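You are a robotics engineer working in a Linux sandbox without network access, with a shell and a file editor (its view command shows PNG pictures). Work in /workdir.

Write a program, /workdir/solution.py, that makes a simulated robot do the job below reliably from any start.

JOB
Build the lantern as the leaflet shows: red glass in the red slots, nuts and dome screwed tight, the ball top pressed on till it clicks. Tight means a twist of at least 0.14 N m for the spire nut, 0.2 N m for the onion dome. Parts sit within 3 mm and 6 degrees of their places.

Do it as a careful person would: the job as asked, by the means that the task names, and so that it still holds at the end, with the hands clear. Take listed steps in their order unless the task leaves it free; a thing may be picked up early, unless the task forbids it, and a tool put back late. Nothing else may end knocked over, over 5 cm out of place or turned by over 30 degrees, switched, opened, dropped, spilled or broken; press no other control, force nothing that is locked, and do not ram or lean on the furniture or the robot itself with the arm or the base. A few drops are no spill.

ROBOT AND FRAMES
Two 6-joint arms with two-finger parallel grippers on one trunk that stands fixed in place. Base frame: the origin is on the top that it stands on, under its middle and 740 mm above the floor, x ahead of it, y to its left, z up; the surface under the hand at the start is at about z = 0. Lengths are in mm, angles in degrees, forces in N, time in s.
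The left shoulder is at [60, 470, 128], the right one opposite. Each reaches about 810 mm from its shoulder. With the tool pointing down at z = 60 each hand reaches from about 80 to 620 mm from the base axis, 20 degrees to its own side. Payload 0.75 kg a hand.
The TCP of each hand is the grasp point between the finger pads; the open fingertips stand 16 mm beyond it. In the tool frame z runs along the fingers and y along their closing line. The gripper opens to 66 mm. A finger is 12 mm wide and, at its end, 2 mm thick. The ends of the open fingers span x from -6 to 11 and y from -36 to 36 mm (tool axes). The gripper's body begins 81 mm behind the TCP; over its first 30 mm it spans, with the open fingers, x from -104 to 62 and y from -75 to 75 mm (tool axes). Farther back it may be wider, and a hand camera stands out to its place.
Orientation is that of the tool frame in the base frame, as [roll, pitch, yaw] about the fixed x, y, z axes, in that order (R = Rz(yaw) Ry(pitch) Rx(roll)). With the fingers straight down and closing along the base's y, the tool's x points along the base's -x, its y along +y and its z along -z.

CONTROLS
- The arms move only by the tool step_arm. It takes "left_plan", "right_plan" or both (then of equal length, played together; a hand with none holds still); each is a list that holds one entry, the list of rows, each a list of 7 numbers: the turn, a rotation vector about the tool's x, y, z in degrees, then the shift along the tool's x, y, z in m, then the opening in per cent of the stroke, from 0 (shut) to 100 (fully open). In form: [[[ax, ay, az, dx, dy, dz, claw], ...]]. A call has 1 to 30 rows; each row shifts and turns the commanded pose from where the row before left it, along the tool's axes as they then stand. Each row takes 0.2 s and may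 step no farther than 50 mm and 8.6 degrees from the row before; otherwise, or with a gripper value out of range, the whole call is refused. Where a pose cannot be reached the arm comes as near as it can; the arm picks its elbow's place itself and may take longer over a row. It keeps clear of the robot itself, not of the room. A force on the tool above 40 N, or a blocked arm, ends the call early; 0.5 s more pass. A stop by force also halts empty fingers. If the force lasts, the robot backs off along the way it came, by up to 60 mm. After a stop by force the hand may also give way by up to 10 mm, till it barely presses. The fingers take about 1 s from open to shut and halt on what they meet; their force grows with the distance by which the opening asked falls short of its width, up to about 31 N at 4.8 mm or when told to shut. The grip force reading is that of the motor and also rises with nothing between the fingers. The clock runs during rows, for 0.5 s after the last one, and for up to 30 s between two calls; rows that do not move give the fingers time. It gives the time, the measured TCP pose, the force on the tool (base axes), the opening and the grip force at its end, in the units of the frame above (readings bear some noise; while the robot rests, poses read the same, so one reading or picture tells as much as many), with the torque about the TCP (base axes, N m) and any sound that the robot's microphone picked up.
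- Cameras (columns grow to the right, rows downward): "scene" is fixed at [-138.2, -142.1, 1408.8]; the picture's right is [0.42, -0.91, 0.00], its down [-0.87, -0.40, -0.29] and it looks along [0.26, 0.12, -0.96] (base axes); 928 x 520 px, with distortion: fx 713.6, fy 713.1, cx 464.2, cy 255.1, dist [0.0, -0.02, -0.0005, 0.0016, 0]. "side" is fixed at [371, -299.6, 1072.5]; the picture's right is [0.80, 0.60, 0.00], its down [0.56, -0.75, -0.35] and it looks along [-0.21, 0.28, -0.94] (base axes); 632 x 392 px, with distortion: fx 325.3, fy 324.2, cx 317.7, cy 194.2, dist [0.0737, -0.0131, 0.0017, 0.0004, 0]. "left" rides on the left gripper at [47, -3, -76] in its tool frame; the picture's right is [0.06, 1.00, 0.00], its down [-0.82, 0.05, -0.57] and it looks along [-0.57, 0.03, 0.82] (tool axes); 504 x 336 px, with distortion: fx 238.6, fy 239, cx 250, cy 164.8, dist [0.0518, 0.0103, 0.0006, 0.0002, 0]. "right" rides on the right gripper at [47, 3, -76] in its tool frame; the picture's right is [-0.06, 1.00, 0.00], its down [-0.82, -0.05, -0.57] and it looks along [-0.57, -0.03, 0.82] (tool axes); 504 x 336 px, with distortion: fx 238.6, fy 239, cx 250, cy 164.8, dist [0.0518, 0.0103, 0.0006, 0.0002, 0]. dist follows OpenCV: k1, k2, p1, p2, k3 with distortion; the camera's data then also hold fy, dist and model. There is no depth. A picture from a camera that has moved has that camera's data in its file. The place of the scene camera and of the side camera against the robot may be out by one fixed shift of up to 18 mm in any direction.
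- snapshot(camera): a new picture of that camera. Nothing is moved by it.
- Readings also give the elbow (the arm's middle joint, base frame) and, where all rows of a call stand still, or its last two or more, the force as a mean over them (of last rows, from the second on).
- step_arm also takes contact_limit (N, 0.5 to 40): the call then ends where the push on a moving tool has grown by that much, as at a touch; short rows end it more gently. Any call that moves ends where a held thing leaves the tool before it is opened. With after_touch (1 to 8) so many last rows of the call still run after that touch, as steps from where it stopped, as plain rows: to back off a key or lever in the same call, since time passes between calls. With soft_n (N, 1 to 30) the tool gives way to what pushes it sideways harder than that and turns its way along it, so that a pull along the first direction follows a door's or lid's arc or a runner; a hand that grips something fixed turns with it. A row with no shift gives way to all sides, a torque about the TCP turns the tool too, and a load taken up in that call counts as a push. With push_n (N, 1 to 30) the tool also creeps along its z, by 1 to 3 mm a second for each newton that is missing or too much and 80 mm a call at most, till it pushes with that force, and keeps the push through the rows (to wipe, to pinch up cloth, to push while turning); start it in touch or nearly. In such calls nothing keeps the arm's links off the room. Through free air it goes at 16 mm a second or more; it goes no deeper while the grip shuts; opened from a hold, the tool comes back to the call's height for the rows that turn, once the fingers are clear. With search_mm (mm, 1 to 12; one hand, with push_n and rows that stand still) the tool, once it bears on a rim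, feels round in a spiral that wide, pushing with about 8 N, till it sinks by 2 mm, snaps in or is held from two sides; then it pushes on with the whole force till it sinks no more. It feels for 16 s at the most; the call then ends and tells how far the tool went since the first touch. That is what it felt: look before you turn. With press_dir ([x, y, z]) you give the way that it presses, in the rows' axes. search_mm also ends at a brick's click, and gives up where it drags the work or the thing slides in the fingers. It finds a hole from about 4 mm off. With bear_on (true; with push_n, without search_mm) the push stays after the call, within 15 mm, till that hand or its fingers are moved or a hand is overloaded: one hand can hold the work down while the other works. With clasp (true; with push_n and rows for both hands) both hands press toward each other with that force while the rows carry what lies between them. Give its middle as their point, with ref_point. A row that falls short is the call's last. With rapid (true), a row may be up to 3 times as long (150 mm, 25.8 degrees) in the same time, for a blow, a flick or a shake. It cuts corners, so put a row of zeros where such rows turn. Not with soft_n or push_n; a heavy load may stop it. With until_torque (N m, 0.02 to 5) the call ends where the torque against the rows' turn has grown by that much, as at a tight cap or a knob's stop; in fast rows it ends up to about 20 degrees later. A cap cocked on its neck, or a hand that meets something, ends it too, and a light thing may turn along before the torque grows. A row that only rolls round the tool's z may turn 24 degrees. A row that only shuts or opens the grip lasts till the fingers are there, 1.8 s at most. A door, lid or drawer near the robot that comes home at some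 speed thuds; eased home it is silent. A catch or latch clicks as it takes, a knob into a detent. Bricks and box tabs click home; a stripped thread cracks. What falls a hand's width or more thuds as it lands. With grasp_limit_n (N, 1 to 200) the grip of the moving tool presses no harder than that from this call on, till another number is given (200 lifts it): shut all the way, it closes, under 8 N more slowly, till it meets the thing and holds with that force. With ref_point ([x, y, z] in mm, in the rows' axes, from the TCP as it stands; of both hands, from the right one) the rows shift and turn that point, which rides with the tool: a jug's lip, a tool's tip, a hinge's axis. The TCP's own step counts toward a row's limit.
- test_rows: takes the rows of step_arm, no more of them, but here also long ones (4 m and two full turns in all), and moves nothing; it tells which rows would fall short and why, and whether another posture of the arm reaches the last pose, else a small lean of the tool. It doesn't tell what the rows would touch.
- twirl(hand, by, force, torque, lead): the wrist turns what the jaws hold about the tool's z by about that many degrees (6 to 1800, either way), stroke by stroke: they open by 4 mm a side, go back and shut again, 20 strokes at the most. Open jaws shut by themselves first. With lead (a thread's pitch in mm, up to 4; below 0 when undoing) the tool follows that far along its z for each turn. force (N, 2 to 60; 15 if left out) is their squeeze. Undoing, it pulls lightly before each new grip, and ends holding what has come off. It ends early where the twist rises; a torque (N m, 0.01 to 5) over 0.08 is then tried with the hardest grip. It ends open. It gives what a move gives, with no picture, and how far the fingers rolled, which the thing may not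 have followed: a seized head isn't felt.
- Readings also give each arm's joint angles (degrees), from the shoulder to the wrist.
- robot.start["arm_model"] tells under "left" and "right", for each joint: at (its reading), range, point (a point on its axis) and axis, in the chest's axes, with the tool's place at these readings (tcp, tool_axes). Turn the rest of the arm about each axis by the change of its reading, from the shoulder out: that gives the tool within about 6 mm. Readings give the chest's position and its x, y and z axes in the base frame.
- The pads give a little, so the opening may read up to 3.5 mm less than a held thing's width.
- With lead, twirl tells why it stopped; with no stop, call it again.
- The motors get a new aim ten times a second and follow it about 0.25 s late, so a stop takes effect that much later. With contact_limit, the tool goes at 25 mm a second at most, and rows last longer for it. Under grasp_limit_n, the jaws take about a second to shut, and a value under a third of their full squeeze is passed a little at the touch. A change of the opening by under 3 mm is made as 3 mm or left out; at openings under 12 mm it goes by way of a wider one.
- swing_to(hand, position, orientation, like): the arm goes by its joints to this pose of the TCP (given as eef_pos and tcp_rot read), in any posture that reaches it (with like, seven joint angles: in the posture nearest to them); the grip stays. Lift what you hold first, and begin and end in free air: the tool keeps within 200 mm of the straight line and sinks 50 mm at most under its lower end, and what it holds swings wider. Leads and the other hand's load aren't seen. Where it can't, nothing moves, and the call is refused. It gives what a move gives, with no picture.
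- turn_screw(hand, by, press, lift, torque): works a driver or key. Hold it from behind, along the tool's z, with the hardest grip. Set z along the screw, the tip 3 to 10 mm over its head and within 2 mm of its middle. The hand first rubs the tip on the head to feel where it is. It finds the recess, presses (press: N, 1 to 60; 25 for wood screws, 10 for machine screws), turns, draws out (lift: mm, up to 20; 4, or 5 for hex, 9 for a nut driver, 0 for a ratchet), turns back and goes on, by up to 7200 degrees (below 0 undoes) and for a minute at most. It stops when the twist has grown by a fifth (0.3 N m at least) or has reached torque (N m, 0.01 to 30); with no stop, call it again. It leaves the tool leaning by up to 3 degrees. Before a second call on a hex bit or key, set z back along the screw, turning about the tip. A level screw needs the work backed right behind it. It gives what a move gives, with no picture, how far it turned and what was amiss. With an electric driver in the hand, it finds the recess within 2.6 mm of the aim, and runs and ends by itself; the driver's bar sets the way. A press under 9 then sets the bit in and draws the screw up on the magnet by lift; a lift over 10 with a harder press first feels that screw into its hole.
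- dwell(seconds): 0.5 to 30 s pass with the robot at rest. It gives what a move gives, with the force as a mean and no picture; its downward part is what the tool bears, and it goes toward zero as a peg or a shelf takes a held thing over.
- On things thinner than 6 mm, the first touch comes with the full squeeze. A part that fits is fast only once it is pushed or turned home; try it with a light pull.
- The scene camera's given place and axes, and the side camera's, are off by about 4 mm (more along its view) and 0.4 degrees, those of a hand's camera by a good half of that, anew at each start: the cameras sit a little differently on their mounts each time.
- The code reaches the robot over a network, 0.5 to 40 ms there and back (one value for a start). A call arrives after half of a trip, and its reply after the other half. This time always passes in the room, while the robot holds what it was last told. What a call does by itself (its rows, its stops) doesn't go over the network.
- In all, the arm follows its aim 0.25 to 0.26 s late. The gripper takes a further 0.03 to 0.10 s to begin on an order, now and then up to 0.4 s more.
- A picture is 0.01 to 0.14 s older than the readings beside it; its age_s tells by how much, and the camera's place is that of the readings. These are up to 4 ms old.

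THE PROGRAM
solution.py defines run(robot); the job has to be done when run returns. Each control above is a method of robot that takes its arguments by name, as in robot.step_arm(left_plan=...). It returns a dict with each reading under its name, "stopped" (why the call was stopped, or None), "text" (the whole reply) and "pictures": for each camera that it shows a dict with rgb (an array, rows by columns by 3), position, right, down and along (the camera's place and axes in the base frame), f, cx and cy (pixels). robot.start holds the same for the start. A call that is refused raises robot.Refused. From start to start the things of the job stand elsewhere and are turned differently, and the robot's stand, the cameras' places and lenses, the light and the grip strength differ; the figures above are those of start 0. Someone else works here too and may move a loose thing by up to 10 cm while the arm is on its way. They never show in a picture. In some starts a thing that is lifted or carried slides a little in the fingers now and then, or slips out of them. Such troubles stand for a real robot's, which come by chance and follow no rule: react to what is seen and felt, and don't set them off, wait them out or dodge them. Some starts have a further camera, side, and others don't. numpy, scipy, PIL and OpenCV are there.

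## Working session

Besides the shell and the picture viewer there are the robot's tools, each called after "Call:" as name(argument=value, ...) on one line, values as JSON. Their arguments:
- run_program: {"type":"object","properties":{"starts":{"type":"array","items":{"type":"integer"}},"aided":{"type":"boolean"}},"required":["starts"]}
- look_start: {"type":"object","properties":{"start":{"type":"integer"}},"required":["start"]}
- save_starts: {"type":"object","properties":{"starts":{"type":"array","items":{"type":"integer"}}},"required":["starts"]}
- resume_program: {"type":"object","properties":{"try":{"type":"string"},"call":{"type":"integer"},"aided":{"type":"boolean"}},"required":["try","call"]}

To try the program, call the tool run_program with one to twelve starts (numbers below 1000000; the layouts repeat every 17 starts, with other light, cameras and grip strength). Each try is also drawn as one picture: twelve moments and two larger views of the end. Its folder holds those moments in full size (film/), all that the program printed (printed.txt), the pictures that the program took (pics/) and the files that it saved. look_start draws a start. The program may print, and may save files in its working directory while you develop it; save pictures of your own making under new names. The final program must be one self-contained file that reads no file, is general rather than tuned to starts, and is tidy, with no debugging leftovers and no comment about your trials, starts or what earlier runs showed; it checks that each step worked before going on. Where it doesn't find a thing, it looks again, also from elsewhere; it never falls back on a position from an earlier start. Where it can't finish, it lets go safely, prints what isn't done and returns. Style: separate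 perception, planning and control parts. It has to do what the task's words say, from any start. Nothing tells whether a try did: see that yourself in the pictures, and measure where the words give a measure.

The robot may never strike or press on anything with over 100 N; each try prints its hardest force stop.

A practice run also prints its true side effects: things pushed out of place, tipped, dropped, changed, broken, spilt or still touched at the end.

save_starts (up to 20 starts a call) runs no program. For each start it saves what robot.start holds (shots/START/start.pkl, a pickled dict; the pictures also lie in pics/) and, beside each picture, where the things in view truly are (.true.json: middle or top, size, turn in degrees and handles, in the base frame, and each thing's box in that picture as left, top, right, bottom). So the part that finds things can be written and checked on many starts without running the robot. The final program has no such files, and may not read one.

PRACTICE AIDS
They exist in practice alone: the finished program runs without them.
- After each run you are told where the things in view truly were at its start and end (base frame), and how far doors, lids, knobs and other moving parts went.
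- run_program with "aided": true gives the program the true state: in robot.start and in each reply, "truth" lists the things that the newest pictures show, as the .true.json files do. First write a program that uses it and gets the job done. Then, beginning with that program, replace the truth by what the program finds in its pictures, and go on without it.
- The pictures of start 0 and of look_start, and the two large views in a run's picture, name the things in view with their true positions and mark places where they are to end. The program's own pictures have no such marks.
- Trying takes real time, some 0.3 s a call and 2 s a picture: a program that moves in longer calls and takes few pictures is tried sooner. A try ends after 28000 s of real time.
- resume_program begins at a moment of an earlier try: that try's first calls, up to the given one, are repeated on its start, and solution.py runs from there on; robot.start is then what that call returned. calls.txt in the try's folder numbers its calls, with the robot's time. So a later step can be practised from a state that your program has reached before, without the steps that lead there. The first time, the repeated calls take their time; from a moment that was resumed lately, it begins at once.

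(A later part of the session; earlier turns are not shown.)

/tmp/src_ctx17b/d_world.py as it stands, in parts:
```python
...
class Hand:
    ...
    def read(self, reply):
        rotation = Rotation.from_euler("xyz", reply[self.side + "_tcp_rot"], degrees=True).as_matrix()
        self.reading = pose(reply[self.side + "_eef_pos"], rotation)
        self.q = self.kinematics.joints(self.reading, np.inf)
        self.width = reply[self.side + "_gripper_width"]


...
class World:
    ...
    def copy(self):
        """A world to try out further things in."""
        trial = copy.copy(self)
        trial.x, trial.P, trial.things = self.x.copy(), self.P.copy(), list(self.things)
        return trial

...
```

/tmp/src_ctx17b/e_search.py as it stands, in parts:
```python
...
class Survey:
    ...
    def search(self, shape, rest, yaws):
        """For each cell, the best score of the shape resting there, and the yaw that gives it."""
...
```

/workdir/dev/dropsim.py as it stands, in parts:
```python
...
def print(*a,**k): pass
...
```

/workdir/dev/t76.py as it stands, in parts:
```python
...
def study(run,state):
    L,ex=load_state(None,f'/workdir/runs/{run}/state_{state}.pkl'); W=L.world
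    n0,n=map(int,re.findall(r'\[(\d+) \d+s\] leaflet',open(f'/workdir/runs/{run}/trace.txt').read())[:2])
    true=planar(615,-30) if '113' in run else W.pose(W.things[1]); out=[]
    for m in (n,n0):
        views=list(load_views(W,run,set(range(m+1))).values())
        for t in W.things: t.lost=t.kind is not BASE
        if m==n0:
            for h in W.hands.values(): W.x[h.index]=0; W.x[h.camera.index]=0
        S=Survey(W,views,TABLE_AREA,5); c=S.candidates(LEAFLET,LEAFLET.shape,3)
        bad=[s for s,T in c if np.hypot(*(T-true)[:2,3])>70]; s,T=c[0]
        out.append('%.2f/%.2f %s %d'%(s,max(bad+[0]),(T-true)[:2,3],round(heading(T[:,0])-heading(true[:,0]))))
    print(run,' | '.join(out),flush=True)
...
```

View /tmp/a.png

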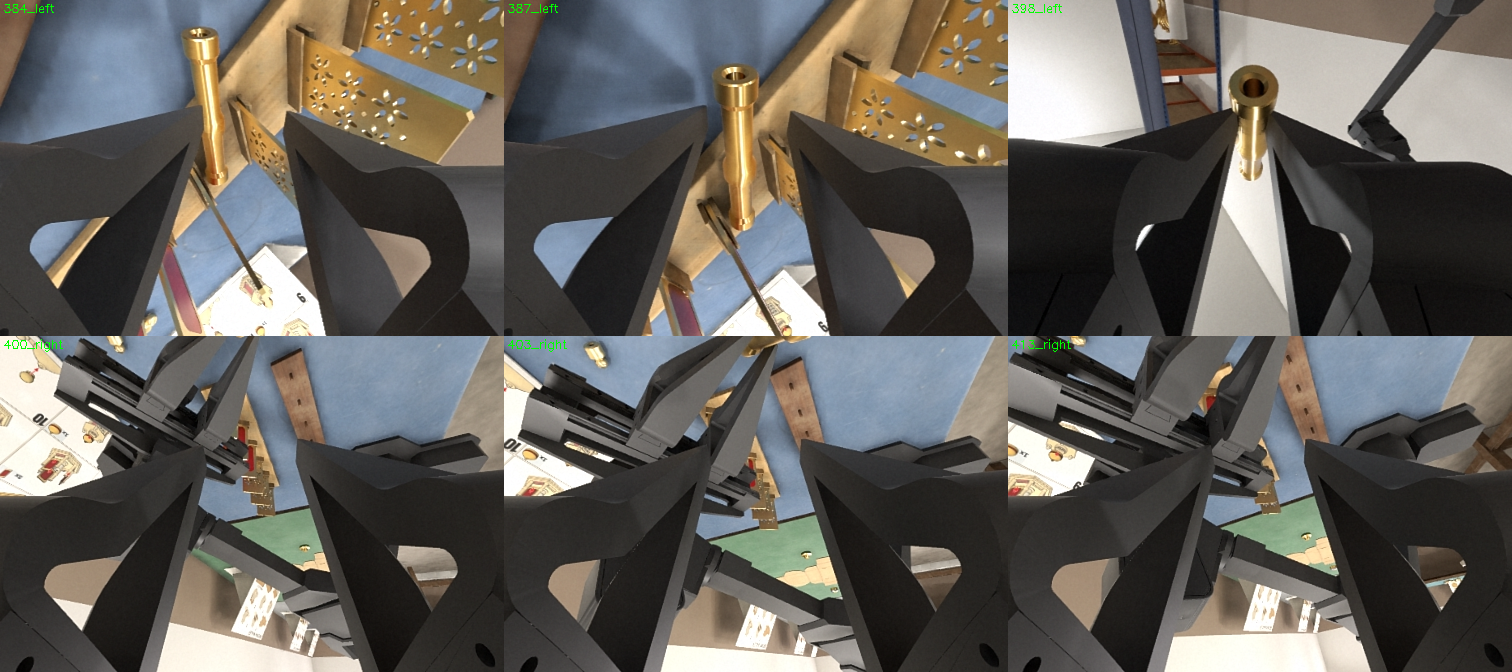

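```bash
cd /workdir && cat src/d_world.py; sed -n 1,134p src/b_parts.py | grep -n -i -A12 "class Grip\|^COLUMN =\|^PANEL =\|class Kind" | head -120
```

```text
# ======================================================================================
# Perception: the estimate of the arms' errors and of where the things are
# ======================================================================================

class Kinematics:
    """One arm. Its joints: heading, upper arm and forearm from upright, forearm roll, wrist bend, hand roll."""

    def __init__(self, start, side):
        model = start["arm_model"][side]
        shoulder, elbow, wrist = np.array(model["point"], float)[[1, 3, 5]]
        self.shoulder = shoulder + start["chest position"]
        self.upper, self.fore = np.linalg.norm(elbow - shoulder), np.linalg.norm(wrist - elbow)
        self.hand = np.linalg.norm(model["tcp"] - wrist)

    def frames(self, q):
        """The poses of the elbow, the wrist and the tool."""
        elbow = pose(self.shoulder) @ turn(2, q[0]) @ turn(1, q[1]) @ pose((0, 0, self.upper)) @ turn(1, q[2])
        wrist = elbow @ pose((0, 0, self.fore)) @ turn(2, q[3]) @ turn(1, q[4])
        return elbow, wrist, wrist @ turn(2, q[5]) @ pose((0, 0, self.hand))

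    def elbow_back(self, q):
        """The corner of the upper arm, which stands out behind the elbow."""
        return carry(pose(self.shoulder) @ turn(2, q[0]) @ turn(1, q[1]), (-59, 0, self.upper - 12))

    def forward(self, q):
        return self.frames(q)[2]

    def joints(self, T, slack=0.0):
        """The joints for a tool pose, elbow up; None where it is out of reach by more than the slack."""
        d = T[:3, 3] - self.hand * T[:3, 2] - self.shoulder
        length, a, b = np.linalg.norm(d), self.upper, self.fore
        if not abs(a - b) + 1 < length < a + b + slack:
            return None
        length = min(length, a + b - 0.01)
        slope = np.arctan2(np.hypot(d[0], d[1]), d[2]) / RAD
        upper = slope - np.arccos((a * a + length ** 2 - b * b) / (2 * a * length)) / RAD
        fore = slope + np.arccos((b * b + length ** 2 - a * a) / (2 * b * length)) / RAD
        M = (turn(2, heading(d)) @ turn(1, fore))[:3, :3].T @ T[:3, :3]
        return np.array([heading(d), upper, fore - upper, heading(M[:2, 2]),
                         np.arccos(np.clip(M[2, 2], -1, 1)) / RAD, heading((-M[2, 0], M[2, 1]))])

    @staticmethod
    def sag(q):
        """Numbers that grow with the weight on the shoulder, the elbow and the wrist."""
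        upper, fore, hand = np.sin(np.cumsum(q[[1, 2, 4]]) * RAD)
        return np.array([0.7 * upper + 0.4 * fore + 0.1 * hand, 0.4 * fore + 0.1 * hand, 0.1 * hand])


class Thing:
    """A part, or a hand's camera. Its pose in its parent (a Thing, a Hand or None) is rest @ twist."""

    def __init__(self, kind, index):
        self.kind, self.index = kind, index
        self.parent, self.rest, self.place = None, np.eye(4), None
        self.lost, self.fitted, self.grip = kind is not None, False, kind and kind.grip


class Hand:
    """What is known of one hand: its readings, and where its errors lie in the state.

    The errors are the joints' offsets, their sag under weight, and what is left over in the present posture.
    """

    OFFSETS, SAGS, LEFT_OVER = (0.6, 0.8, 0.8, 1.2, 1.5, 3.0), (0.4, 0.5, 1.5), (0.04, 0.05, 0.05, 0.08, 0.08, 0.08)

    def __init__(self, start, side, index):
        self.side, self.index = side, index
        self.kinematics = Kinematics(start, side)
        self.camera, self.lost, self.failed_grasps = None, False, []
        self.blue_gain = blue_gain(start["pictures"][side]["rgb"])
        self.read(start)

    def read(self, reply):
        rotation = Rotation.from_euler("xyz", reply[self.side + "_tcp_rot"], degrees=True).as_matrix()
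        self.reading = pose(reply[self.side + "_eef_pos"], rotation)
        self.q = self.kinematics.joints(self.reading, np.inf)
        self.width = reply[self.side + "_gripper_width"]


class View:
    """A hand's picture, with the joints and the openings of both hands at the time."""

    def __init__(self, hands, hand, data):
        self.hand, self.picture = hand, Picture(data, hand.blue_gain)
        self.widths, self.joints = {h: h.width for h in hands}, {h: h.q for h in hands}
        self.joints[hand] = hand.kinematics.joints(camera_pose(data) @ inverse(hand.camera.rest), np.inf)


def camera_pose(data):
    return pose(data["position"], Rotation.from_matrix(np.array([data["right"], data["down"], data["along"]]).T).as_matrix())


class World:
    """A Kalman filter over the joints' errors, the cameras' mounts and the poses of the things."""

    VIEW_NOISE = np.array([0.2, 0.2, 0.3, 0.07, 0.07, 0.07])

    def __init__(self, start):
        self.x, self.P = np.zeros(0), np.zeros((0, 0))
        self.things, self.hands = [], {}
        self.far_wall, self.right_wall, self.left_edge = 680.0, -570.0, 520.0
        for side in ("left", "right"):
            hand = self.hands[side] = Hand(start, side, self.grow(Hand.OFFSETS + Hand.SAGS + Hand.LEFT_OVER))
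            axes = Rotation.from_matrix(np.array(start["arm_model"][side]["tool_axes"]).T).as_matrix()
            hand.camera = Thing(None, self.grow([1.6, 1.8, 3, 0.2, 0.2, 0.2]))
            hand.camera.parent = hand
            hand.camera.rest = inverse(pose(hand.reading[:3, 3], axes)) @ camera_pose(start["pictures"][side])
        self.fixtures = [(POLE, np.eye(4))] + [(ARM_FOOT, planar(*h.kinematics.shoulder[:2])) for h in self.hands.values()]

    def copy(self):
        """A world to try out further things in."""
        trial = copy.copy(self)
        trial.x, trial.P, trial.things = self.x.copy(), self.P.copy(), list(self.things)
        return trial

    def grow(self, sigmas):
        n = len(self.x)
        self.x = np.r_[self.x, np.zeros(len(sigmas))]
        self.P = np.pad(self.P, (0, len(sigmas)))
        self.P[n:, n:] = np.diag(np.square(sigmas))
        return np.arange(n, len(self.x))

    def add(self, kind):
        """A thing whose place is not known yet."""
        self.things.append(Thing(kind, self.grow(np.zeros(6))))
        return self.things[-1]

    def present(self, without=()):
        """The things whose places are known."""
        return [t for t in self.things if t not in without and not any(node.lost for node in lineage(t))]

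    def floor(self):
        """The height that empty hands keep while a long part may stand anywhere."""
        return OVER_LONG_PARTS if any(t.kind.is_long for t in set(self.things) - set(self.present())) else 0.0

    def children(self, parent):
        return [t for t in self.things if t.parent is parent and not t.lost]

    def assembly(self, thing):
        """The shape of a thing together with all that stands on it."""
        children = self.children(thing)
        if not children:
            return thing.kind.shape
        return Shape(thing.kind.shape.solids + [s.moved(t.rest) for t in children for s in t.kind.shape.solids])

    def put(self, thing, parent, rest, sigmas):
        """Gives a thing a new parent and pose in it, and forgets what was known of its old one."""
        thing.parent, thing.rest, thing.place, thing.lost = parent, rest, None, False
        self.x[thing.index] = self.P[thing.index] = self.P[:, thing.index] = 0
        self.loosen(thing, sigmas)

    def reverse(self, thing):
        """Swaps the ends of a part that looks the same from both."""
        flip = end_for_end(thing.kind)
        thing.rest = thing.rest @ from_twist(self.x[thing.index]) @ flip
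        self.x[thing.index] = 0
        self.P[thing.index] = adjoint(flip) @ self.P[thing.index]
        self.P[:, thing.index] = self.P[:, thing.index] @ adjoint(flip).T

    def change_posture(self, hand):
        """Forgets those errors of an arm that held only where it was."""
        index = hand.index[-6:]
        self.x[index] = self.P[index] = self.P[:, index] = 0
        self.P[index, index] = np.square(Hand.LEFT_OVER)

    def lose(self, thing):
        """Notes that a thing is no longer where it was; tells where that was."""
        T = self.pose(thing)
        self.put(thing, None, T, np.zeros(6))
        thing.lost = True
        return carry(T, thing.kind.shape.centre)

    def loosen(self, thing, sigmas):
        """Allows for a thing having moved by about this twist."""
        sigmas = np.asarray(sigmas, float)
        self.P[np.ix_(thing.index, thing.index)] += np.diag(sigmas ** 2) if sigmas.ndim == 1 else sigmas

    def joint_errors(self, hand, q, x=None):
        errors = (self.x if x is None else x)[hand.index]
        sag = errors[6:9] * hand.kinematics.sag(q)
        return errors[:6] + (0, sag[0], sag[1], 0, sag[2], 0) + errors[9:]

    def pose(self, node, view=None, x=None):
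        """The true pose of a thing or a tool, now or at the time of a view."""
        x = self.x if x is None else x
        if node is None:
            return np.eye(4)
        if isinstance(node, Hand):
            q = view.joints[node] if view else node.q
            return node.kinematics.forward(q + self.joint_errors(node, q, x))
        return self.pose(node.parent, view, x) @ node.rest @ from_twist(x[node.index])

    def relative(self, thing, frame, view=None, x=None):
        return inverse(self.pose(frame, view, x)) @ self.pose(thing, view, x)

    def slopes(self, thing, frame, view=None):
        """How a thing's pose in a frame twists with the state."""
        back = inverse(self.relative(thing, frame, view))
        H = np.zeros((6, len(self.x)))
        for node in lineage(thing) ^ lineage(frame):
            for i in node.index:
                x = self.x.copy()
                x[i] += 0.01
                H[:, i] = to_twist(back @ self.relative(thing, frame, view, x)) / 0.01
        return H

    def solids(self, view=None, without=(), but=None):
        """Pairs of shape and pose for the robot's fixed parts, all things, and the hands but one."""
        pairs = self.fixtures + [(t.kind.shape, self.pose(t, view)) for t in self.present(without)]
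        for hand in self.hands.values():
            if hand is not but:
                pairs += self.fingers(hand, view) + [(HAND_BODY, self.pose(hand, view))]
        return pairs

    def cloud(self, without=()):
        """Points on the robot's fixed parts and on the things."""
        return np.vstack([carry(T, shape.cloud) for shape, T in self.fixtures]
                         + [carry(self.pose(t), t.kind.shape.cloud) for t in self.present(without)])

    def fingers(self, hand, view=None):
        width = view.widths[hand] if view else hand.width
        return [(shape, self.pose(hand, view) @ pose((0, side * width / 2, 0))) for side, shape in FINGERS.items()]

    def in_view(self, view, without=()):
        """Pairs of shape and pose in the camera, for all that a view may show."""
        back = inverse(self.pose(view.hand.camera, view))
        return [(shape, back @ T) for shape, T in self.fingers(view.hand, view) + self.solids(view, without, view.hand)]

    def shows(self, view, thing):
        """Whether a good part of a thing's edges should be seen in a view."""
        T = self.relative(thing, view.hand.camera, view)
        return len(Outline(view.picture, thing.kind.shape, T, self.in_view(view, [thing])).local) > 80

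    def fit(self, view, thing, spread=0.0):
        """Fits a thing to a view; spread is the covariance of a move that it may have made."""
        H = self.slopes(thing, view.hand.camera, view)
        covariance = H @ self.P @ H.T + np.diag(self.VIEW_NOISE ** 2) + spread
        return locate(view.picture, thing.kind.shape, self.relative(thing, view.hand.camera, view), covariance,
                      self.in_view(view, [thing]))

    def absorb(self, view, thing, fit):
        """Updates the state with a fit."""
        H = self.slopes(thing, view.hand.camera, view)
        noise = np.diag(self.VIEW_NOISE ** 2)
        prior = H @ self.P @ H.T + noise + 1e-4 * np.eye(6)
        stiffness = np.linalg.inv(prior)
        gain = self.P @ H.T @ stiffness
        self.x = self.x + gain @ to_twist(inverse(self.relative(thing, view.hand.camera, view)) @ fit.T)
        self.P = self.P - gain @ (prior - np.linalg.inv(stiffness + fit.information)) @ gain.T
        self.P = (self.P + self.P.T) / 2


def lineage(node):
    return set() if node is None else {node} | lineage(getattr(node, "parent", None))


def root_of(node):
    """The thing on the table that a node is or stands on; None if there is none."""
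    return next((thing for thing in lineage(node) if isinstance(thing, Thing) and thing.parent is None), None)


def level_spread(T, shift, yaw, height=0.3, lean=0.2):
    """The covariance of a thing at T that may lie elsewhere on a level surface."""
    R = np.kron(np.eye(2), T[:3, :3])
    return R.T @ np.diag(np.square([shift, shift, height, lean, lean, yaw])) @ R
17:class Grip:
18-    """A way to take a part.
19-
20-    height: where the pads cross its axis. width: its width there. beyond: how far the fingertips go past that point.
21-    yaws: the turns about its axis at which it can be taken. play: how much wider the fingers open for it.
22-    centred: whether it has to lie on the tool's axis, to be screwed, rather than in the middle of the pads.
23-    aside: how far beside its axis a flat part is taken.
24-    """
25-
26-    def __init__(self, height, width, beyond, yaws=range(0, 360, 15), play=22.0, centred=False, aside=0.0):
27-        self.height, self.width, self.beyond, self.yaws, self.centred, self.aside = height, width, beyond, yaws, centred, aside
28-        self.opening, self.release = min(width + play, FULL_OPENING), min(width + 12, FULL_OPENING)
29-
--
37:class Kind:
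38-    """A kind of thing.
39-
40-    period: the turn about its axis after which it looks the same; 0 for a round thing.
41-    lying: the ways in which it can lie, as pairs of its middle's height and its axis's angle from upright.
42-    spare_grips: grips at its top for where the usual one has no room.
43-    low_grips: for a long part, the grips that leave its top free for the other hand.
44-    """
45-
46-    def __init__(self, name, solids, period=0, grip=None, lying=(), spare_grips=(), low_grips=()):
47-        self.name, self.shape, self.period, self.grip, self.lying = name, Shape(solids), period, grip, lying
48-        self.spare_grips, self.low_grips, self.is_long = spare_grips, low_grips, bool(low_grips)
49-
--
105:COLUMN = Kind("column", [column_solid()], grip=Grip(91, 16, 7), lying=[(8, 90)], spare_grips=[Grip(91, 16, 7, play=10)],
106-              low_grips=[Grip(height, 12.6, 6, play=play) for play in (20, 10) for height in (30, 19)])
107:PANEL = Kind("panel", [Block([(side * x, y, z) for side in (-1, 1) for y in (-1.2, 1.2)
108-                              for x, z in ((20.3, 0), (22.3, 2), (22.3, 92), (20.3, 94))])], 180, Grip(83, 2.4, 9, (0, 180)),
109-             lying=[(1.2, 90)], spare_grips=[Grip(83, 2.4, 9, (0, 180), 14, aside=aside) for aside in (0, -11, 11, -17, 17)],
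110-             low_grips=[Grip(40, 2.4, -8, (0, 180))] + [Grip(height, 44.6, 5, (90, 270), play)
111-                                                        for play in (18, 8) for height in (44, 28, 12)])
112-ROOF = Kind("roof", roof_solids(), 120, Grip(13, 56.4, 7))
113-NUT = Kind("nut", [Lathe([(0, 0), (9.5, 0), (9.5, 12), (4.3, 15.6), (5.8, 17.6), (6.55, 20.4), (5.7, 23.3), (0.5, 27),
114-                          (0, 27)])], grip=Grip(8, 19, 5, centred=True), lying=[(9.5, 90), (8.7, 108)])
115-DOME = Kind("dome", [Lathe([(0, 0), (29.3, 0), (29.3, 8.6), (29.9, 14), (28.7, 20.1), (25.1, 27), (17.3, 34), (10.1, 40.8),
116-                            (7, SHOULDER), (2.1, SHOULDER), (2.1, SPIKE_TOP), (0, SPIKE_TOP)])],
117-            grip=Grip(12, 59, 8, centred=True), lying=[(19.1, 129)])
118-BALL = Kind("ball", [Lathe([(0, 0), (6.8, 0)] + [(10 * np.cos(a * RAD), 12 + 10 * np.sin(a * RAD))
119-                                                 for a in range(-45, 91, 15)])], grip=Grip(12, 20, 7), lying=[(9.7, 73)])
```

```bash
cd /workdir && sed -n 95,212p src/c_tracker.py; cat dev/drop.py; cat dev/trace.py | head -60
```

```text
    return result


class Outline:
    """The visible edge points of a shape at a pose in the camera, and how they move with a twist of it."""

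    def __init__(self, picture, shape, T, others, spacing=3.0):
        self.picture = picture
        eye = inverse(T)[:3, 3]
        rows = shape.edge_samples(eye, spacing / picture.focal[0])
        points = carry(T, rows[:, :3])
        keep = (points[:, 2] > 20) & picture.inside(picture.project(points))
        rows, points = rows[keep], points[keep]
        keep = ~shape.hit(eye, rows[:, :3], 0.997, 0.25) & ~covered(others, points, 0.99, -0.6)
        rows, points = rows[keep], points[keep]
        self.local, self.weight = rows[:, :3], rows[:, 10]
        self.pixels = picture.project(points)
        along = unit(picture.project(points + 0.1 * rows[:, 3:6] @ T[:3, :3].T) - self.pixels)
        out = picture.project(points + 0.1 * rows[:, 6:9] @ T[:3, :3].T) - self.pixels
        normals = along[:, ::-1] * (1, -1)
        self.normals = normals * np.where(np.sum(normals * out, axis=1) < 0, -1, 1)[:, None]
        beside = picture.rays(self.pixels + 2.5 * self.normals)
        self.on_table = (rows[:, 9] > 0) & ~covered([(shape, T)] + others, beside, 2000)
        self.motion = np.stack([(picture.project(carry(T @ from_twist(step), self.local)) - self.pixels) / 0.01
                                for step in 0.01 * np.eye(6)], axis=2)

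    def scores(self, twists, blur):
        """How well the edge points lie on edges of the picture after each of the twists."""
        pick = slice(None, None, max(1, len(self.local) // 250))
        pixels = self.pixels[pick] + np.tensordot(twists, self.motion[pick], (1, 2))
        nx, ny = self.normals[pick].T
        table = 1.5 * self.on_table[pick]
        wanted = np.c_[nx * nx - ny * ny, 2 * nx * ny, nx * table, ny * table] * self.weight[pick, None]
        found = sample(self.picture.edge_map(blur), pixels)
        return found.reshape(len(twists), -1) @ wanted.ravel().astype(np.float32) / self.weight[pick].sum()

    def candidates(self, reach=4.0, step=0.5):
        """For each point, the offsets along its normal at which the picture has an edge, and their strengths."""
        offsets = np.arange(-reach - step, reach + 1.5 * step, step)
        along = self.normals[:, None, ::-1] * (1, -1)
        pixels = self.pixels[:, None] + offsets[None, :, None] * self.normals[:, None]
        gradient = sum(sample(self.picture.gradient(), pixels + k * along) for k in (-1, 0, 1)) / 3
        across, lengthwise = [np.linalg.norm(gradient[..., :3] * d[..., :1] + gradient[..., 3:] * d[..., 1:], axis=2)
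                              for d in (self.normals[:, None], along)]
        left, middle, right = across[:, :-2], across[:, 1:-1], across[:, 2:]
        peak = (middle >= left) & (middle > right)
        places = offsets[1:-1] + step * np.clip((left - right) / (2 * (left + right - 2 * middle) - 1e-6), -0.5, 0.5)
        strength = np.maximum(middle - lengthwise[:, 1:-1] - 2, 0)
        strength = strength / (strength + 10)
        outer, inner = [sample(self.picture.table, pixels[:, 1:-1] + k * self.normals[:, None]) for k in (2, -1.5)]
        strength *= np.where(self.on_table[:, None], 0.35 + 1.3 * np.clip(outer - inner, 0, 1), 1)
        return places, strength * peak


class Fit:
    """A shape's pose in the camera, the information that the picture gave on it, and how well it matches."""

    def __init__(self, T, information, match, count, cost):
        self.T, self.information, self.match, self.count, self.cost = T, information, match, count, cost


def rough_twists(outline, covariance, rng, keep=3):
    """The twists, drawn from the covariance and then bred, that bring the outline best onto edges."""
    root = np.linalg.cholesky(covariance)
    spread = np.sqrt(np.mean(np.sum((outline.motion @ root) ** 2, axis=(1, 2))))
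    blur = next(b for b in (1.0, 2.0, 4.0) if spread < 3 * b or b == 4.0)
    draws, step = 1.3 * rng.standard_normal((2000 if spread > 2 else 300, 6)), 0.45
    draws[0] = 0
    while True:
        for _ in range(2):
            merit = outline.scores(draws @ root.T, blur) - 0.004 * np.sum(draws ** 2, axis=1)
            best = draws[np.argsort(-merit)[:25]]
            draws = np.vstack([best, np.repeat(best, 20, axis=0) + step * rng.standard_normal((500, 6))])
            step *= 0.7
        if blur == 1.0:
            break
        blur /= 2
    chosen = []
    for twist in best @ root.T:
        if all(np.abs(outline.motion @ (twist - other)).mean() > 0.8 for other in chosen):
            chosen.append(twist)
    return chosen[:keep]


def refine(picture, shape, expected, covariance, others, twist):
    """Pulls the outline onto the nearest edges, starting at expected @ twist."""
    stiffness = np.linalg.inv(covariance)
    for widths in ((2.0, 1.5, 1.2, 1.0), (1.0, 0.8, 0.7, 0.7)):
        outline = Outline(picture, shape, expected @ from_twist(twist), others)
        count = len(outline.local)
        if count < 8:
            return None
        places, strengths = outline.candidates()
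        slopes = np.einsum("ni,nij->nj", outline.normals, outline.motion)
        trust = outline.weight * min(1.0, (30 / count) ** 0.7) / 0.5 ** 2
        change = np.zeros(6)
        for width in widths:
            shares = strengths * np.exp(-0.5 * ((places - (slopes @ change)[:, None]) / width) ** 2)
            support = shares.sum(axis=1)
            targets = np.sum(shares * places, axis=1) / (support + 1e-9)
            weights = trust * support / (support + 0.2)
            information = slopes.T @ (slopes * weights[:, None])
            change = np.linalg.solve(information + stiffness, slopes.T @ (weights * targets) - stiffness @ twist)
        twist = to_twist(from_twist(twist) @ from_twist(change))
    match = np.average(np.minimum(shares.max(axis=1) / 0.5, 1), weights=outline.weight)
    return Fit(expected @ from_twist(twist), information, match, count, twist @ stiffness @ twist)


def locate(picture, shape, expected, covariance, others):
    """Fits a shape near its expected pose in the camera; the covariance is that of a twist in its own axes."""
    covariance = covariance + 1e-4 * np.eye(6)
    outline = Outline(picture, shape, expected, others)
    if len(outline.local) < 8:
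        return None
    starts = rough_twists(outline, covariance, np.random.default_rng(0))
    fits = [refine(picture, shape, expected, covariance, others, twist) for twist in starts]
    return max((f for f in fits if f), key=lambda f: f.match - 0.003 * f.cost, default=None)


# ---- development: deliberate drops ----
_DROP={'kinds':(COLUMN,PANEL),'p':1.0,'transit':0.35,'done':set(),'rng':None}
_insert=Handler.insert
def _insert2(self,arm,part,move):
    D=_DROP
    if D['rng'] is None: D['rng']=np.random.default_rng(int(abs(self.world.pose(self.world.things[0])[:2,3].sum())*7)+globals().get('_SEED',0))
    rng=D['rng']
    if part.kind in D['kinds'] and part not in D['done'] and (move.place.host is not None):
        D['done'].add(part)
        if rng.random()<D['p']:
            W=self.world
            if rng.random()<D['transit']:
                sp=Space(W,arm.hand,arm.hand.width); g=sp.joints(self.tool_for(arm,part,move,move.place.way(W)[-1])[0])
                path=g is not None and sp.path(arm.kinematics.joints(arm.tool),g)
                if path:
                    qs=[a+(b-a)*s for a,b in zip(path,path[1:]) for s in np.linspace(0,1,12)[1:]]
                    far=[k for k,q in enumerate(qs) if np.linalg.norm((arm.kinematics.forward(q)-W.pose(W.things[0]))[:2,3])>140]
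                    if far:
                        k=far[rng.integers(len(far))]; arm.follow([path[0]]+[path[i] for i in range(1,k//11+1)]+[qs[k]])
                how='transit'
            else:
                d=polar(rng.uniform(2,9),rng.uniform(0,360),-rng.uniform(2,10)); arm.shift([d]); how='lift'
            arm.grip(arm.hand.width+14); arm.rise(30); arm.grip(0); trace('DROPPED',part.kind.name,how,W.pose(part)[:3,3])
            self.check_width(arm,part)
    return _insert(self,arm,part,move)
Handler.insert=_insert2
_work=Job.work_on
def _work2(self,part,goal,others,done):
    try: _work(self,part,goal,others,done)
    except NoRoute: save_state(self.lookout,f"noroute{_T['n']}"); raise
Job.work_on=_work2


# ---- development tracing ----
import pickle, time as _time
np.set_printoptions(linewidth=220,suppress=True,precision=2)
_T={'t':0,'n':0,'pic':0,'robot':None,'log':[],'views':[]}
def _fmt(a):
    if isinstance(a,(float,np.floating)): return f'{a:.2f}'
    return str(a).replace('np.float64','').replace('np.float32','')
cv2.setNumThreads(1)
_F=open('trace.txt','w'); _print=print
def trace(*a): _print(f"[{_T['n']} {_T['t']:.0f}s]",*map(_fmt,a),file=_F,flush=True)
def print(*a): trace('PRINT',*a)
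def _draw(world,view,items,name):
    pic=view.picture; s=2
    im=cv2.resize(cv2.LUT(np.ascontiguousarray(pic.rgb[...,::-1]),(255*(np.arange(256)/255)**.8).astype(np.uint8)),None,fx=s,fy=s)
    for sh,T,others,col in items:
        for p in Outline(pic,sh,T,others).pixels: cv2.circle(im,tuple(((p+.5)*s*16-8).astype(int)),10,col,-1,cv2.LINE_AA,4)
    cv2.imwrite(name,im,[cv2.IMWRITE_JPEG_QUALITY,85])
def trace_fit(world,view,thing,fit,which=()):
    E=world.relative(thing,view.hand.camera,view); n=getattr(view,'n',0)
    if fit is None: trace('fit',n,thing.kind.name,None)
    else: trace('fit',n,thing.kind.name,'match',fit.match,'n',fit.count,'cost',fit.cost,'d',to_twist(inverse(E)@fit.T),*(['LOOSE'] if which and not which[0] else []))
    o=world.in_view(view,[thing])
    _draw(world,view,[(thing.kind.shape,E,o,(255,0,255))]+([(thing.kind.shape,fit.T,o,(0,255,0))] if fit else []),f"f{n:04d}_{thing.kind.name.replace(' ','_')}.jpg")
def _truth(kind,p):
    key={'socket':'socket','candle':'short candle','column':'lantern column','panel':' panel','roof':'roof','nut':'nut','dome':'onion','ball':'ball','base':'lantern base','column rack':'column board','panel rack':'panel rack','leaflet':'leaflet'}[kind.name]
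    ts=[t for t in _T.get('truth',[]) if key in t['name']]
    if not ts: return ''
    t=min(ts,key=lambda t:np.linalg.norm(np.array(t['centre'])-p)); return f"TRUE {t['name']} {t['centre']} yaw {t['yaw']} tilt {t['tilt']} z {t['foot_top_z']}"
def trace_survey(job):
    W=job.world
    for t in W.things:
        if t.parent is None: p=carry(W.pose(t),t.kind.shape.centre); trace('FOUND',t.kind.name,t.lost,p,heading(W.pose(t)[:,0]),W.pose(t)[2,2])
    for h in W.hands.values(): trace(h.side,W.x[h.index],W.x[h.camera.index])
    trace('walls',W.far_wall,W.right_wall,W.left_edge,'reds',job.red_slots,[W.things.index(p) for p in job.red_panels]); save_state(job.lookout,'found')
def trace_done(job,part):
    W=job.world; p=carry(W.pose(part),part.kind.shape.centre); n=sum(t.fitted for t in W.things)
    trace('DONE',n,part.kind.name,p,_truth(part.kind,p)); save_state(job.lookout,f'done{n}')
def trace_hunt(W,thing,score,match,shares):
    T=W.pose(thing); p=carry(T,thing.kind.shape.centre)
    trace('HUNTED',thing.kind.name,score,'match',match,'shares',[s and round(float(s),2) for s in shares],p,'tilt',np.arccos(T[2,2])/RAD,'head',heading(T[:,2]),_truth(thing.kind,p))
def trace_trouble(job,part,failure):
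    W=job.world; p=carry(W.pose(part),part.kind.shape.centre)
    import traceback; trace('TROUBLE',failure,p,[f.name for f in traceback.extract_tb(failure.__traceback__)][2:],_truth(part.kind,p)); save_state(job.lookout,f"trouble{_T['n']}")
_jinit=Job.__init__
def _jinit2(self,robot): _jinit(self,robot); _T['job']=self
Job.__init__=_jinit2
_init=Lookout.__init__
def _init2(self,robot): _init(self,robot); _T['L']=self
Lookout.__init__=_init2
_travel=Arm.travel
def _travel2(self,T,*a,**k):
    try: return _travel(self,T,*a,**k)
    except Failure as e:
        save_state(_T['L'],f"noway{_T['n']}",T=T,side=self.side); raise
Arm.travel=_travel2
_view=Arm.view
def _view2(self):
    v=_view(self); v.n=_T['n']; _T['views'].append((v.n,self.side,[(v.joints[h],v.widths[h]) for h in self.world.hands.values()])); return v
```

```bash
cd /workdir && grep -l "offered" runs/*/trace.txt | wc -l; for f in $(grep -l "offered" runs/*/trace.txt); do grep -B1 -H "offered" $f | cut -c1-175; done | grep -v '^--' | sed 's/runs\///; s/\/trace.txt//' | tail -70; sed -n 60,100p dev/trace.py; sed -n 28,36p src/b_parts.py
```

```text
9
022_start23-[222 542s] fit 222 column match 0.40 n 181 cost 3.81 d [ 1.33 -0.71  0.05 -0.28 -0.77 -0.01]
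022_start23:[222 542s] offered [292.13   1.96 148.68] [-0.02 -0.02  1.  ] [-39.93  52.34  63.07 -89.02  97.63 117.14]
023_start23-[35 696s] fit 35 column match 0.34 n 184 cost 9.18 d [-1.75  1.11 -0.58  0.35  1.03 -0.01]
023_start23:[35 696s] offered [231.84  -1.84 197.96] [-0.02  0.02  1.  ] [  45.52   40.63   74.34   85.49   96.19 -113.16]
023_start23-[345 1180s] fit 345 panel match 0.40 n 127 cost 5.24 d [ 0.86 -0.    0.26  0.01 -0.02  0.04]
023_start23:[345 1180s] offered [231.44   0.4  201.03] [-0. -0.  1.] [-45.2   45.81  61.64 -89.03 102.75 109.56]
024_start23-[26 796s] fit 26 panel match 0.88 n 104 cost 10.70 d [ 0.72 -2.   -1.48 -0.99 -0.36  0.08]
024_start23:[26 796s] offered [233.48   0.75 149.87] [-0.02 -0.02  1.  ] [-48.36  43.06  60.08 -61.62  91.85 -71.61]
024_start23-[102 904s] fit 102 panel match 0.89 n 115 cost 21.44 d [ 0.31  0.63 -1.81  0.84 -1.25 -0.36]
024_start23:[102 904s] offered [229.11   1.74 146.79] [ 0.   -0.02  1.  ] [-90.35  22.05 101.24  88.88  57.06  60.88]
025_start38-[441 592s] fit 441 panel match 0.90 n 105 cost 2.70 d [-0.51 -0.25 -0.38 -0.33  0.47  0.06]
025_start38:[441 592s] offered [231.31   2.27 150.3 ] [-0.01  0.    1.  ] [ 92.52  24.56 101.82 -93.78  57.95 -55.25]
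025_start43-[557 785s] fit 557 panel match 0.26 n 117 cost 5.42 d [ 0.58 -1.21  0.97  0.44 -0.3  -0.03]
025_start43:[557 785s] offered [230.14  -1.47 150.58] [-0. -0.  1.] [-45.22  50.51  65.14 -86.29 100.41 -64.64]
032_start36-[108 987s] fit 108 panel match 0.67 n 120 cost 1.20 d [-0.27  0.29 -0.69  0.04  0.01  0.01]
032_start36:[108 987s] offered [290.03  -0.46 147.3 ] [-0.01  0.    1.  ] [ 41.38  60.13  47.03  82.95 107.27  66.74]
037_start72-[519 701s] fit 519 panel match 0.89 n 110 cost 4.65 d [ 0.34  0.53 -1.19  0.26  0.25  0.06]
037_start72:[519 701s] offered [231.66  -0.59 151.82] [-0. -0.  1.] [-44.85  33.78  83.36 -78.62  80.78 -63.18]
049_start127-[60 684s] fit 60 panel match 0.63 n 87 cost 8.68 d [ 0.24  0.04 -1.7  -1.62 -0.37  0.11]
049_start127:[60 684s] offered [288.39   0.98 148.08] [-0.02 -0.02  1.  ] [-40.71  62.37  48.84 -83.18 106.04 -68.7 ]
050_start127-[55 718s] fit 55 panel match 0.64 n 88 cost 9.47 d [ 0.27 -0.12 -1.25 -0.16 -0.95  0.05]
050_start127:[55 718s] offered [290.18   1.99 147.41] [ 0.   -0.02  1.  ] [-40.65  62.33  48.95 -83.16 105.99 -68.28]
    v=_view(self); v.n=_T['n']; _T['views'].append((v.n,self.side,[(v.joints[h],v.widths[h]) for h in self.world.hands.values()])); return v
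Arm.view=_view2
class _Spy:
    def __init__(s,r): s._r=r; s.start=r.start; s.Refused=r.Refused
    def __getattr__(s,name):
        f=getattr(s._r,name)
        def g(**k):
            o=f(**k); _T['n']+=1; _T['t']=o.get('t',_T['t']); _T['last']=o
            if name!='snapshot': _T['log'].append((_T['n'],name,k,{a:b for a,b in o.items() if a not in('pictures','truth')}))
            if 'truth' in o: _T['truth']=o['truth']
            odd=[l for l in o['text'].split('\n') if l.split(':')[0] not in _KEYS and 'mean force' not in l and 'joints allow' not in l and 'stops so far' not in l] if name!='snapshot' else []
            if odd: trace('REPLY',name,' | '.join(odd))
            return o
        return g
_KEYS={'t','head pan, tilt','chest position','chest axes'}|{h+'_'+k for h in('left','right') for k in('eef_pos','tcp_rot','force','wrist_torque','gripper_width','grip_force','joint angles','elbow')}
_run=run
def run(robot):
    t0=_time.time()
    try: _run(_Spy(robot))
    except Exception:
        import traceback; print(''.join(traceback.format_exc().splitlines(True)[-12:]))
    finally:
        if 'L' in _T: save_state(_T['L'],'end')
        pickle.dump(_T['log'],open('log.pkl','wb')); pickle.dump(_T['views'],open('views.pkl','wb')); import resource; trace('real',_time.time()-t0,'cpu',_time.process_time(),'MB',resource.getrusage(0).ru_maxrss//1024)
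        L=open('trace.txt').read().split('\n'); _print('troubles',sum('TROUBLE' in l for l in L),'|',L[-4][:100],'|',L[-2])


def trace_exits(spare, here, found):
    if here < 1.5:
        trace("tight exit", spare, here, len(found))
        self.opening, self.release = min(width + play, FULL_OPENING), min(width + 12, FULL_OPENING)

    def pose(self, yaw=0.0, tilt=0.0):
        """The tool in the frame of the part; it tilts about the fingers' closing line."""
        middle = 0 if self.centred and tilt == 0 else PAD_MIDDLE
        return (planar(0, 0, yaw, self.height) @ pose((self.aside, 0, 0)) @ turn(1, 180 - tilt)
                @ pose((-middle, 0, self.beyond - FINGERTIP)))
```

```bash
cd /workdir && cp -r src /tmp/src_ctx18a && export OMP_NUM_THREADS=1 OPENBLAS_NUM_THREADS=1 && ls runs/022_start23 | grep -v "^f0" | tr '\n' ' ' | cut -c1-600; echo; ls runs/022_start23/pics | sed -n 100,130p | tr '\n' ' '; echo; cat > /tmp/swing.py <<'E'
import sys,glob,json,pickle,os,re
os.chdir('/tmp')
src='\n'.join(open(f).read() for f in sorted(glob.glob('/workdir/src/[a-z]_*.py')))
exec(src); exec(open('/workdir/dev/state.py').read())
_T={}
def trace(*a): pass
def trace_fit(*a): pass
np.set_printoptions(linewidth=200,suppress=True,precision=2)
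def pic(f):
    d=json.load(open(f[:-4]+'.json')); d['rgb']=cv2.imread(f)[...,::-1].copy(); return d
for run,n,kind in [('022_start23',222,'c'),('023_start23',35,'c'),('023_start23',345,'p'),('024_start23',26,'p'),('024_start23',102,'p'),('025_start38',441,'p'),('025_start43',557,'p'),('032_start36',108,'p'),('037_start72',519,'p'),('049_start127',60,'p'),('050_start127',55,'p')]:
    R='/workdir/runs/'+run
    views=pickle.load(open(R+'/views.pkl','rb')); k=[i for i,v in enumerate(views) if v[0]==n]
    fs=sorted(f for f in glob.glob(R+'/pics/*.png') if re.search('_(left|right).png',f))
    mv=[l for l in open(R+'/trace.txt') if ' move ' in l and int(l[1:].split()[0])<n][-1]
    print(run,n,k,len(views),len(fs),views[k[0]][1],fs[len(fs)-len(views)+k[0]].split('/')[-1],mv[:110].strip())
E
python3 /tmp/swing.py
```

```text
calls.txt film film.png log.pkl pics printed.txt solution.py state_done3.pkl state_done4.pkl state_done5.pkl state_done6.pkl state_done7.pkl state_end.pkl state_noroute182.pkl state_noroute248.pkl state_noroute297.pkl state_trouble119.pkl state_trouble168.pkl state_trouble17.pkl state_trouble195.pkl state_trouble262.pkl state_trouble66.pkl trace.txt views.pkl 

396_left.png 399_left.json 399_left.png 408_left.json 408_left.png 410_right.json 410_right.png 413_right.json 413_right.png 423_right.json 423_right.png 435_right.json 435_right.png 438_left.json 438_left.png 441_left.json 441_left.png 453_left.json 453_left.png 455_left.json 455_left.png 458_left.json 458_left.png 460_left.json 460_left.png 462_left.json 462_left.png 465_left.json 465_left.png 472_left.json 472_left.png 
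022_start23 222 [50] 65 66 left 408_left.png [209 519s] move column left 4.41 tilt 90.00 grip 30 12.60 6 direct False [290.   0. 150.]
023_start23 35 [6] 114 115 right 523_right.png [23 667s] move column right 4.11 tilt 90.00 grip 30 12.60 6 direct False [230.   0. 200.]
023_start23 345 [113] 114 115 left 843_left.png [329 1156s] move panel left 6.57 tilt 90.00 grip 44 44.60 5 direct False [230.   0. 200.]
024_start23 26 [8] 145 145 left 598_left.png [14 772s] move panel left 10.62 tilt 60.00 grip 28 44.60 5 direct False [230.   0. 150.]
024_start23 102 [28] 145 145 left 676_left.png [91 882s] move panel left 5.04 tilt 75.00 grip 44 44.60 5 direct False [230.   0. 150.]
025_start38 441 [106] 213 215 right 314_left.png [426 560s] move panel right 8.26 tilt 75.00 grip 28 44.60 5 direct False [230.   0. 150.]
025_start43 557 [140] 148 150 left 603_left.png [542 764s] move panel left 6.49 tilt 90.00 grip 44 44.60 5 direct False [230.   0. 150.]
032_start36 108 [25] 112 113 right 1278_left.png [93 965s] move panel right 7.67 tilt 90.00 grip 44 44.60 5 direct False [290.   0. 150.]
037_start72 519 [130] 226 228 left 440_left.png [501 660s] move panel left 7.31 tilt 75.00 grip 44 44.60 5 direct False [230.   0. 150.]
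049_start127 60 [18] 62 62 left 522_left.png [42 657s] move panel left 18.80 tilt 90.00 grip 12 44.60 5 direct False [290.   0. 150.]
050_start127 55 [18] 25 25 left 518_left.png [42 682s] move panel left 18.59 tilt 90.00 grip 12 44.60 5 direct False [290.   0. 150.]
```

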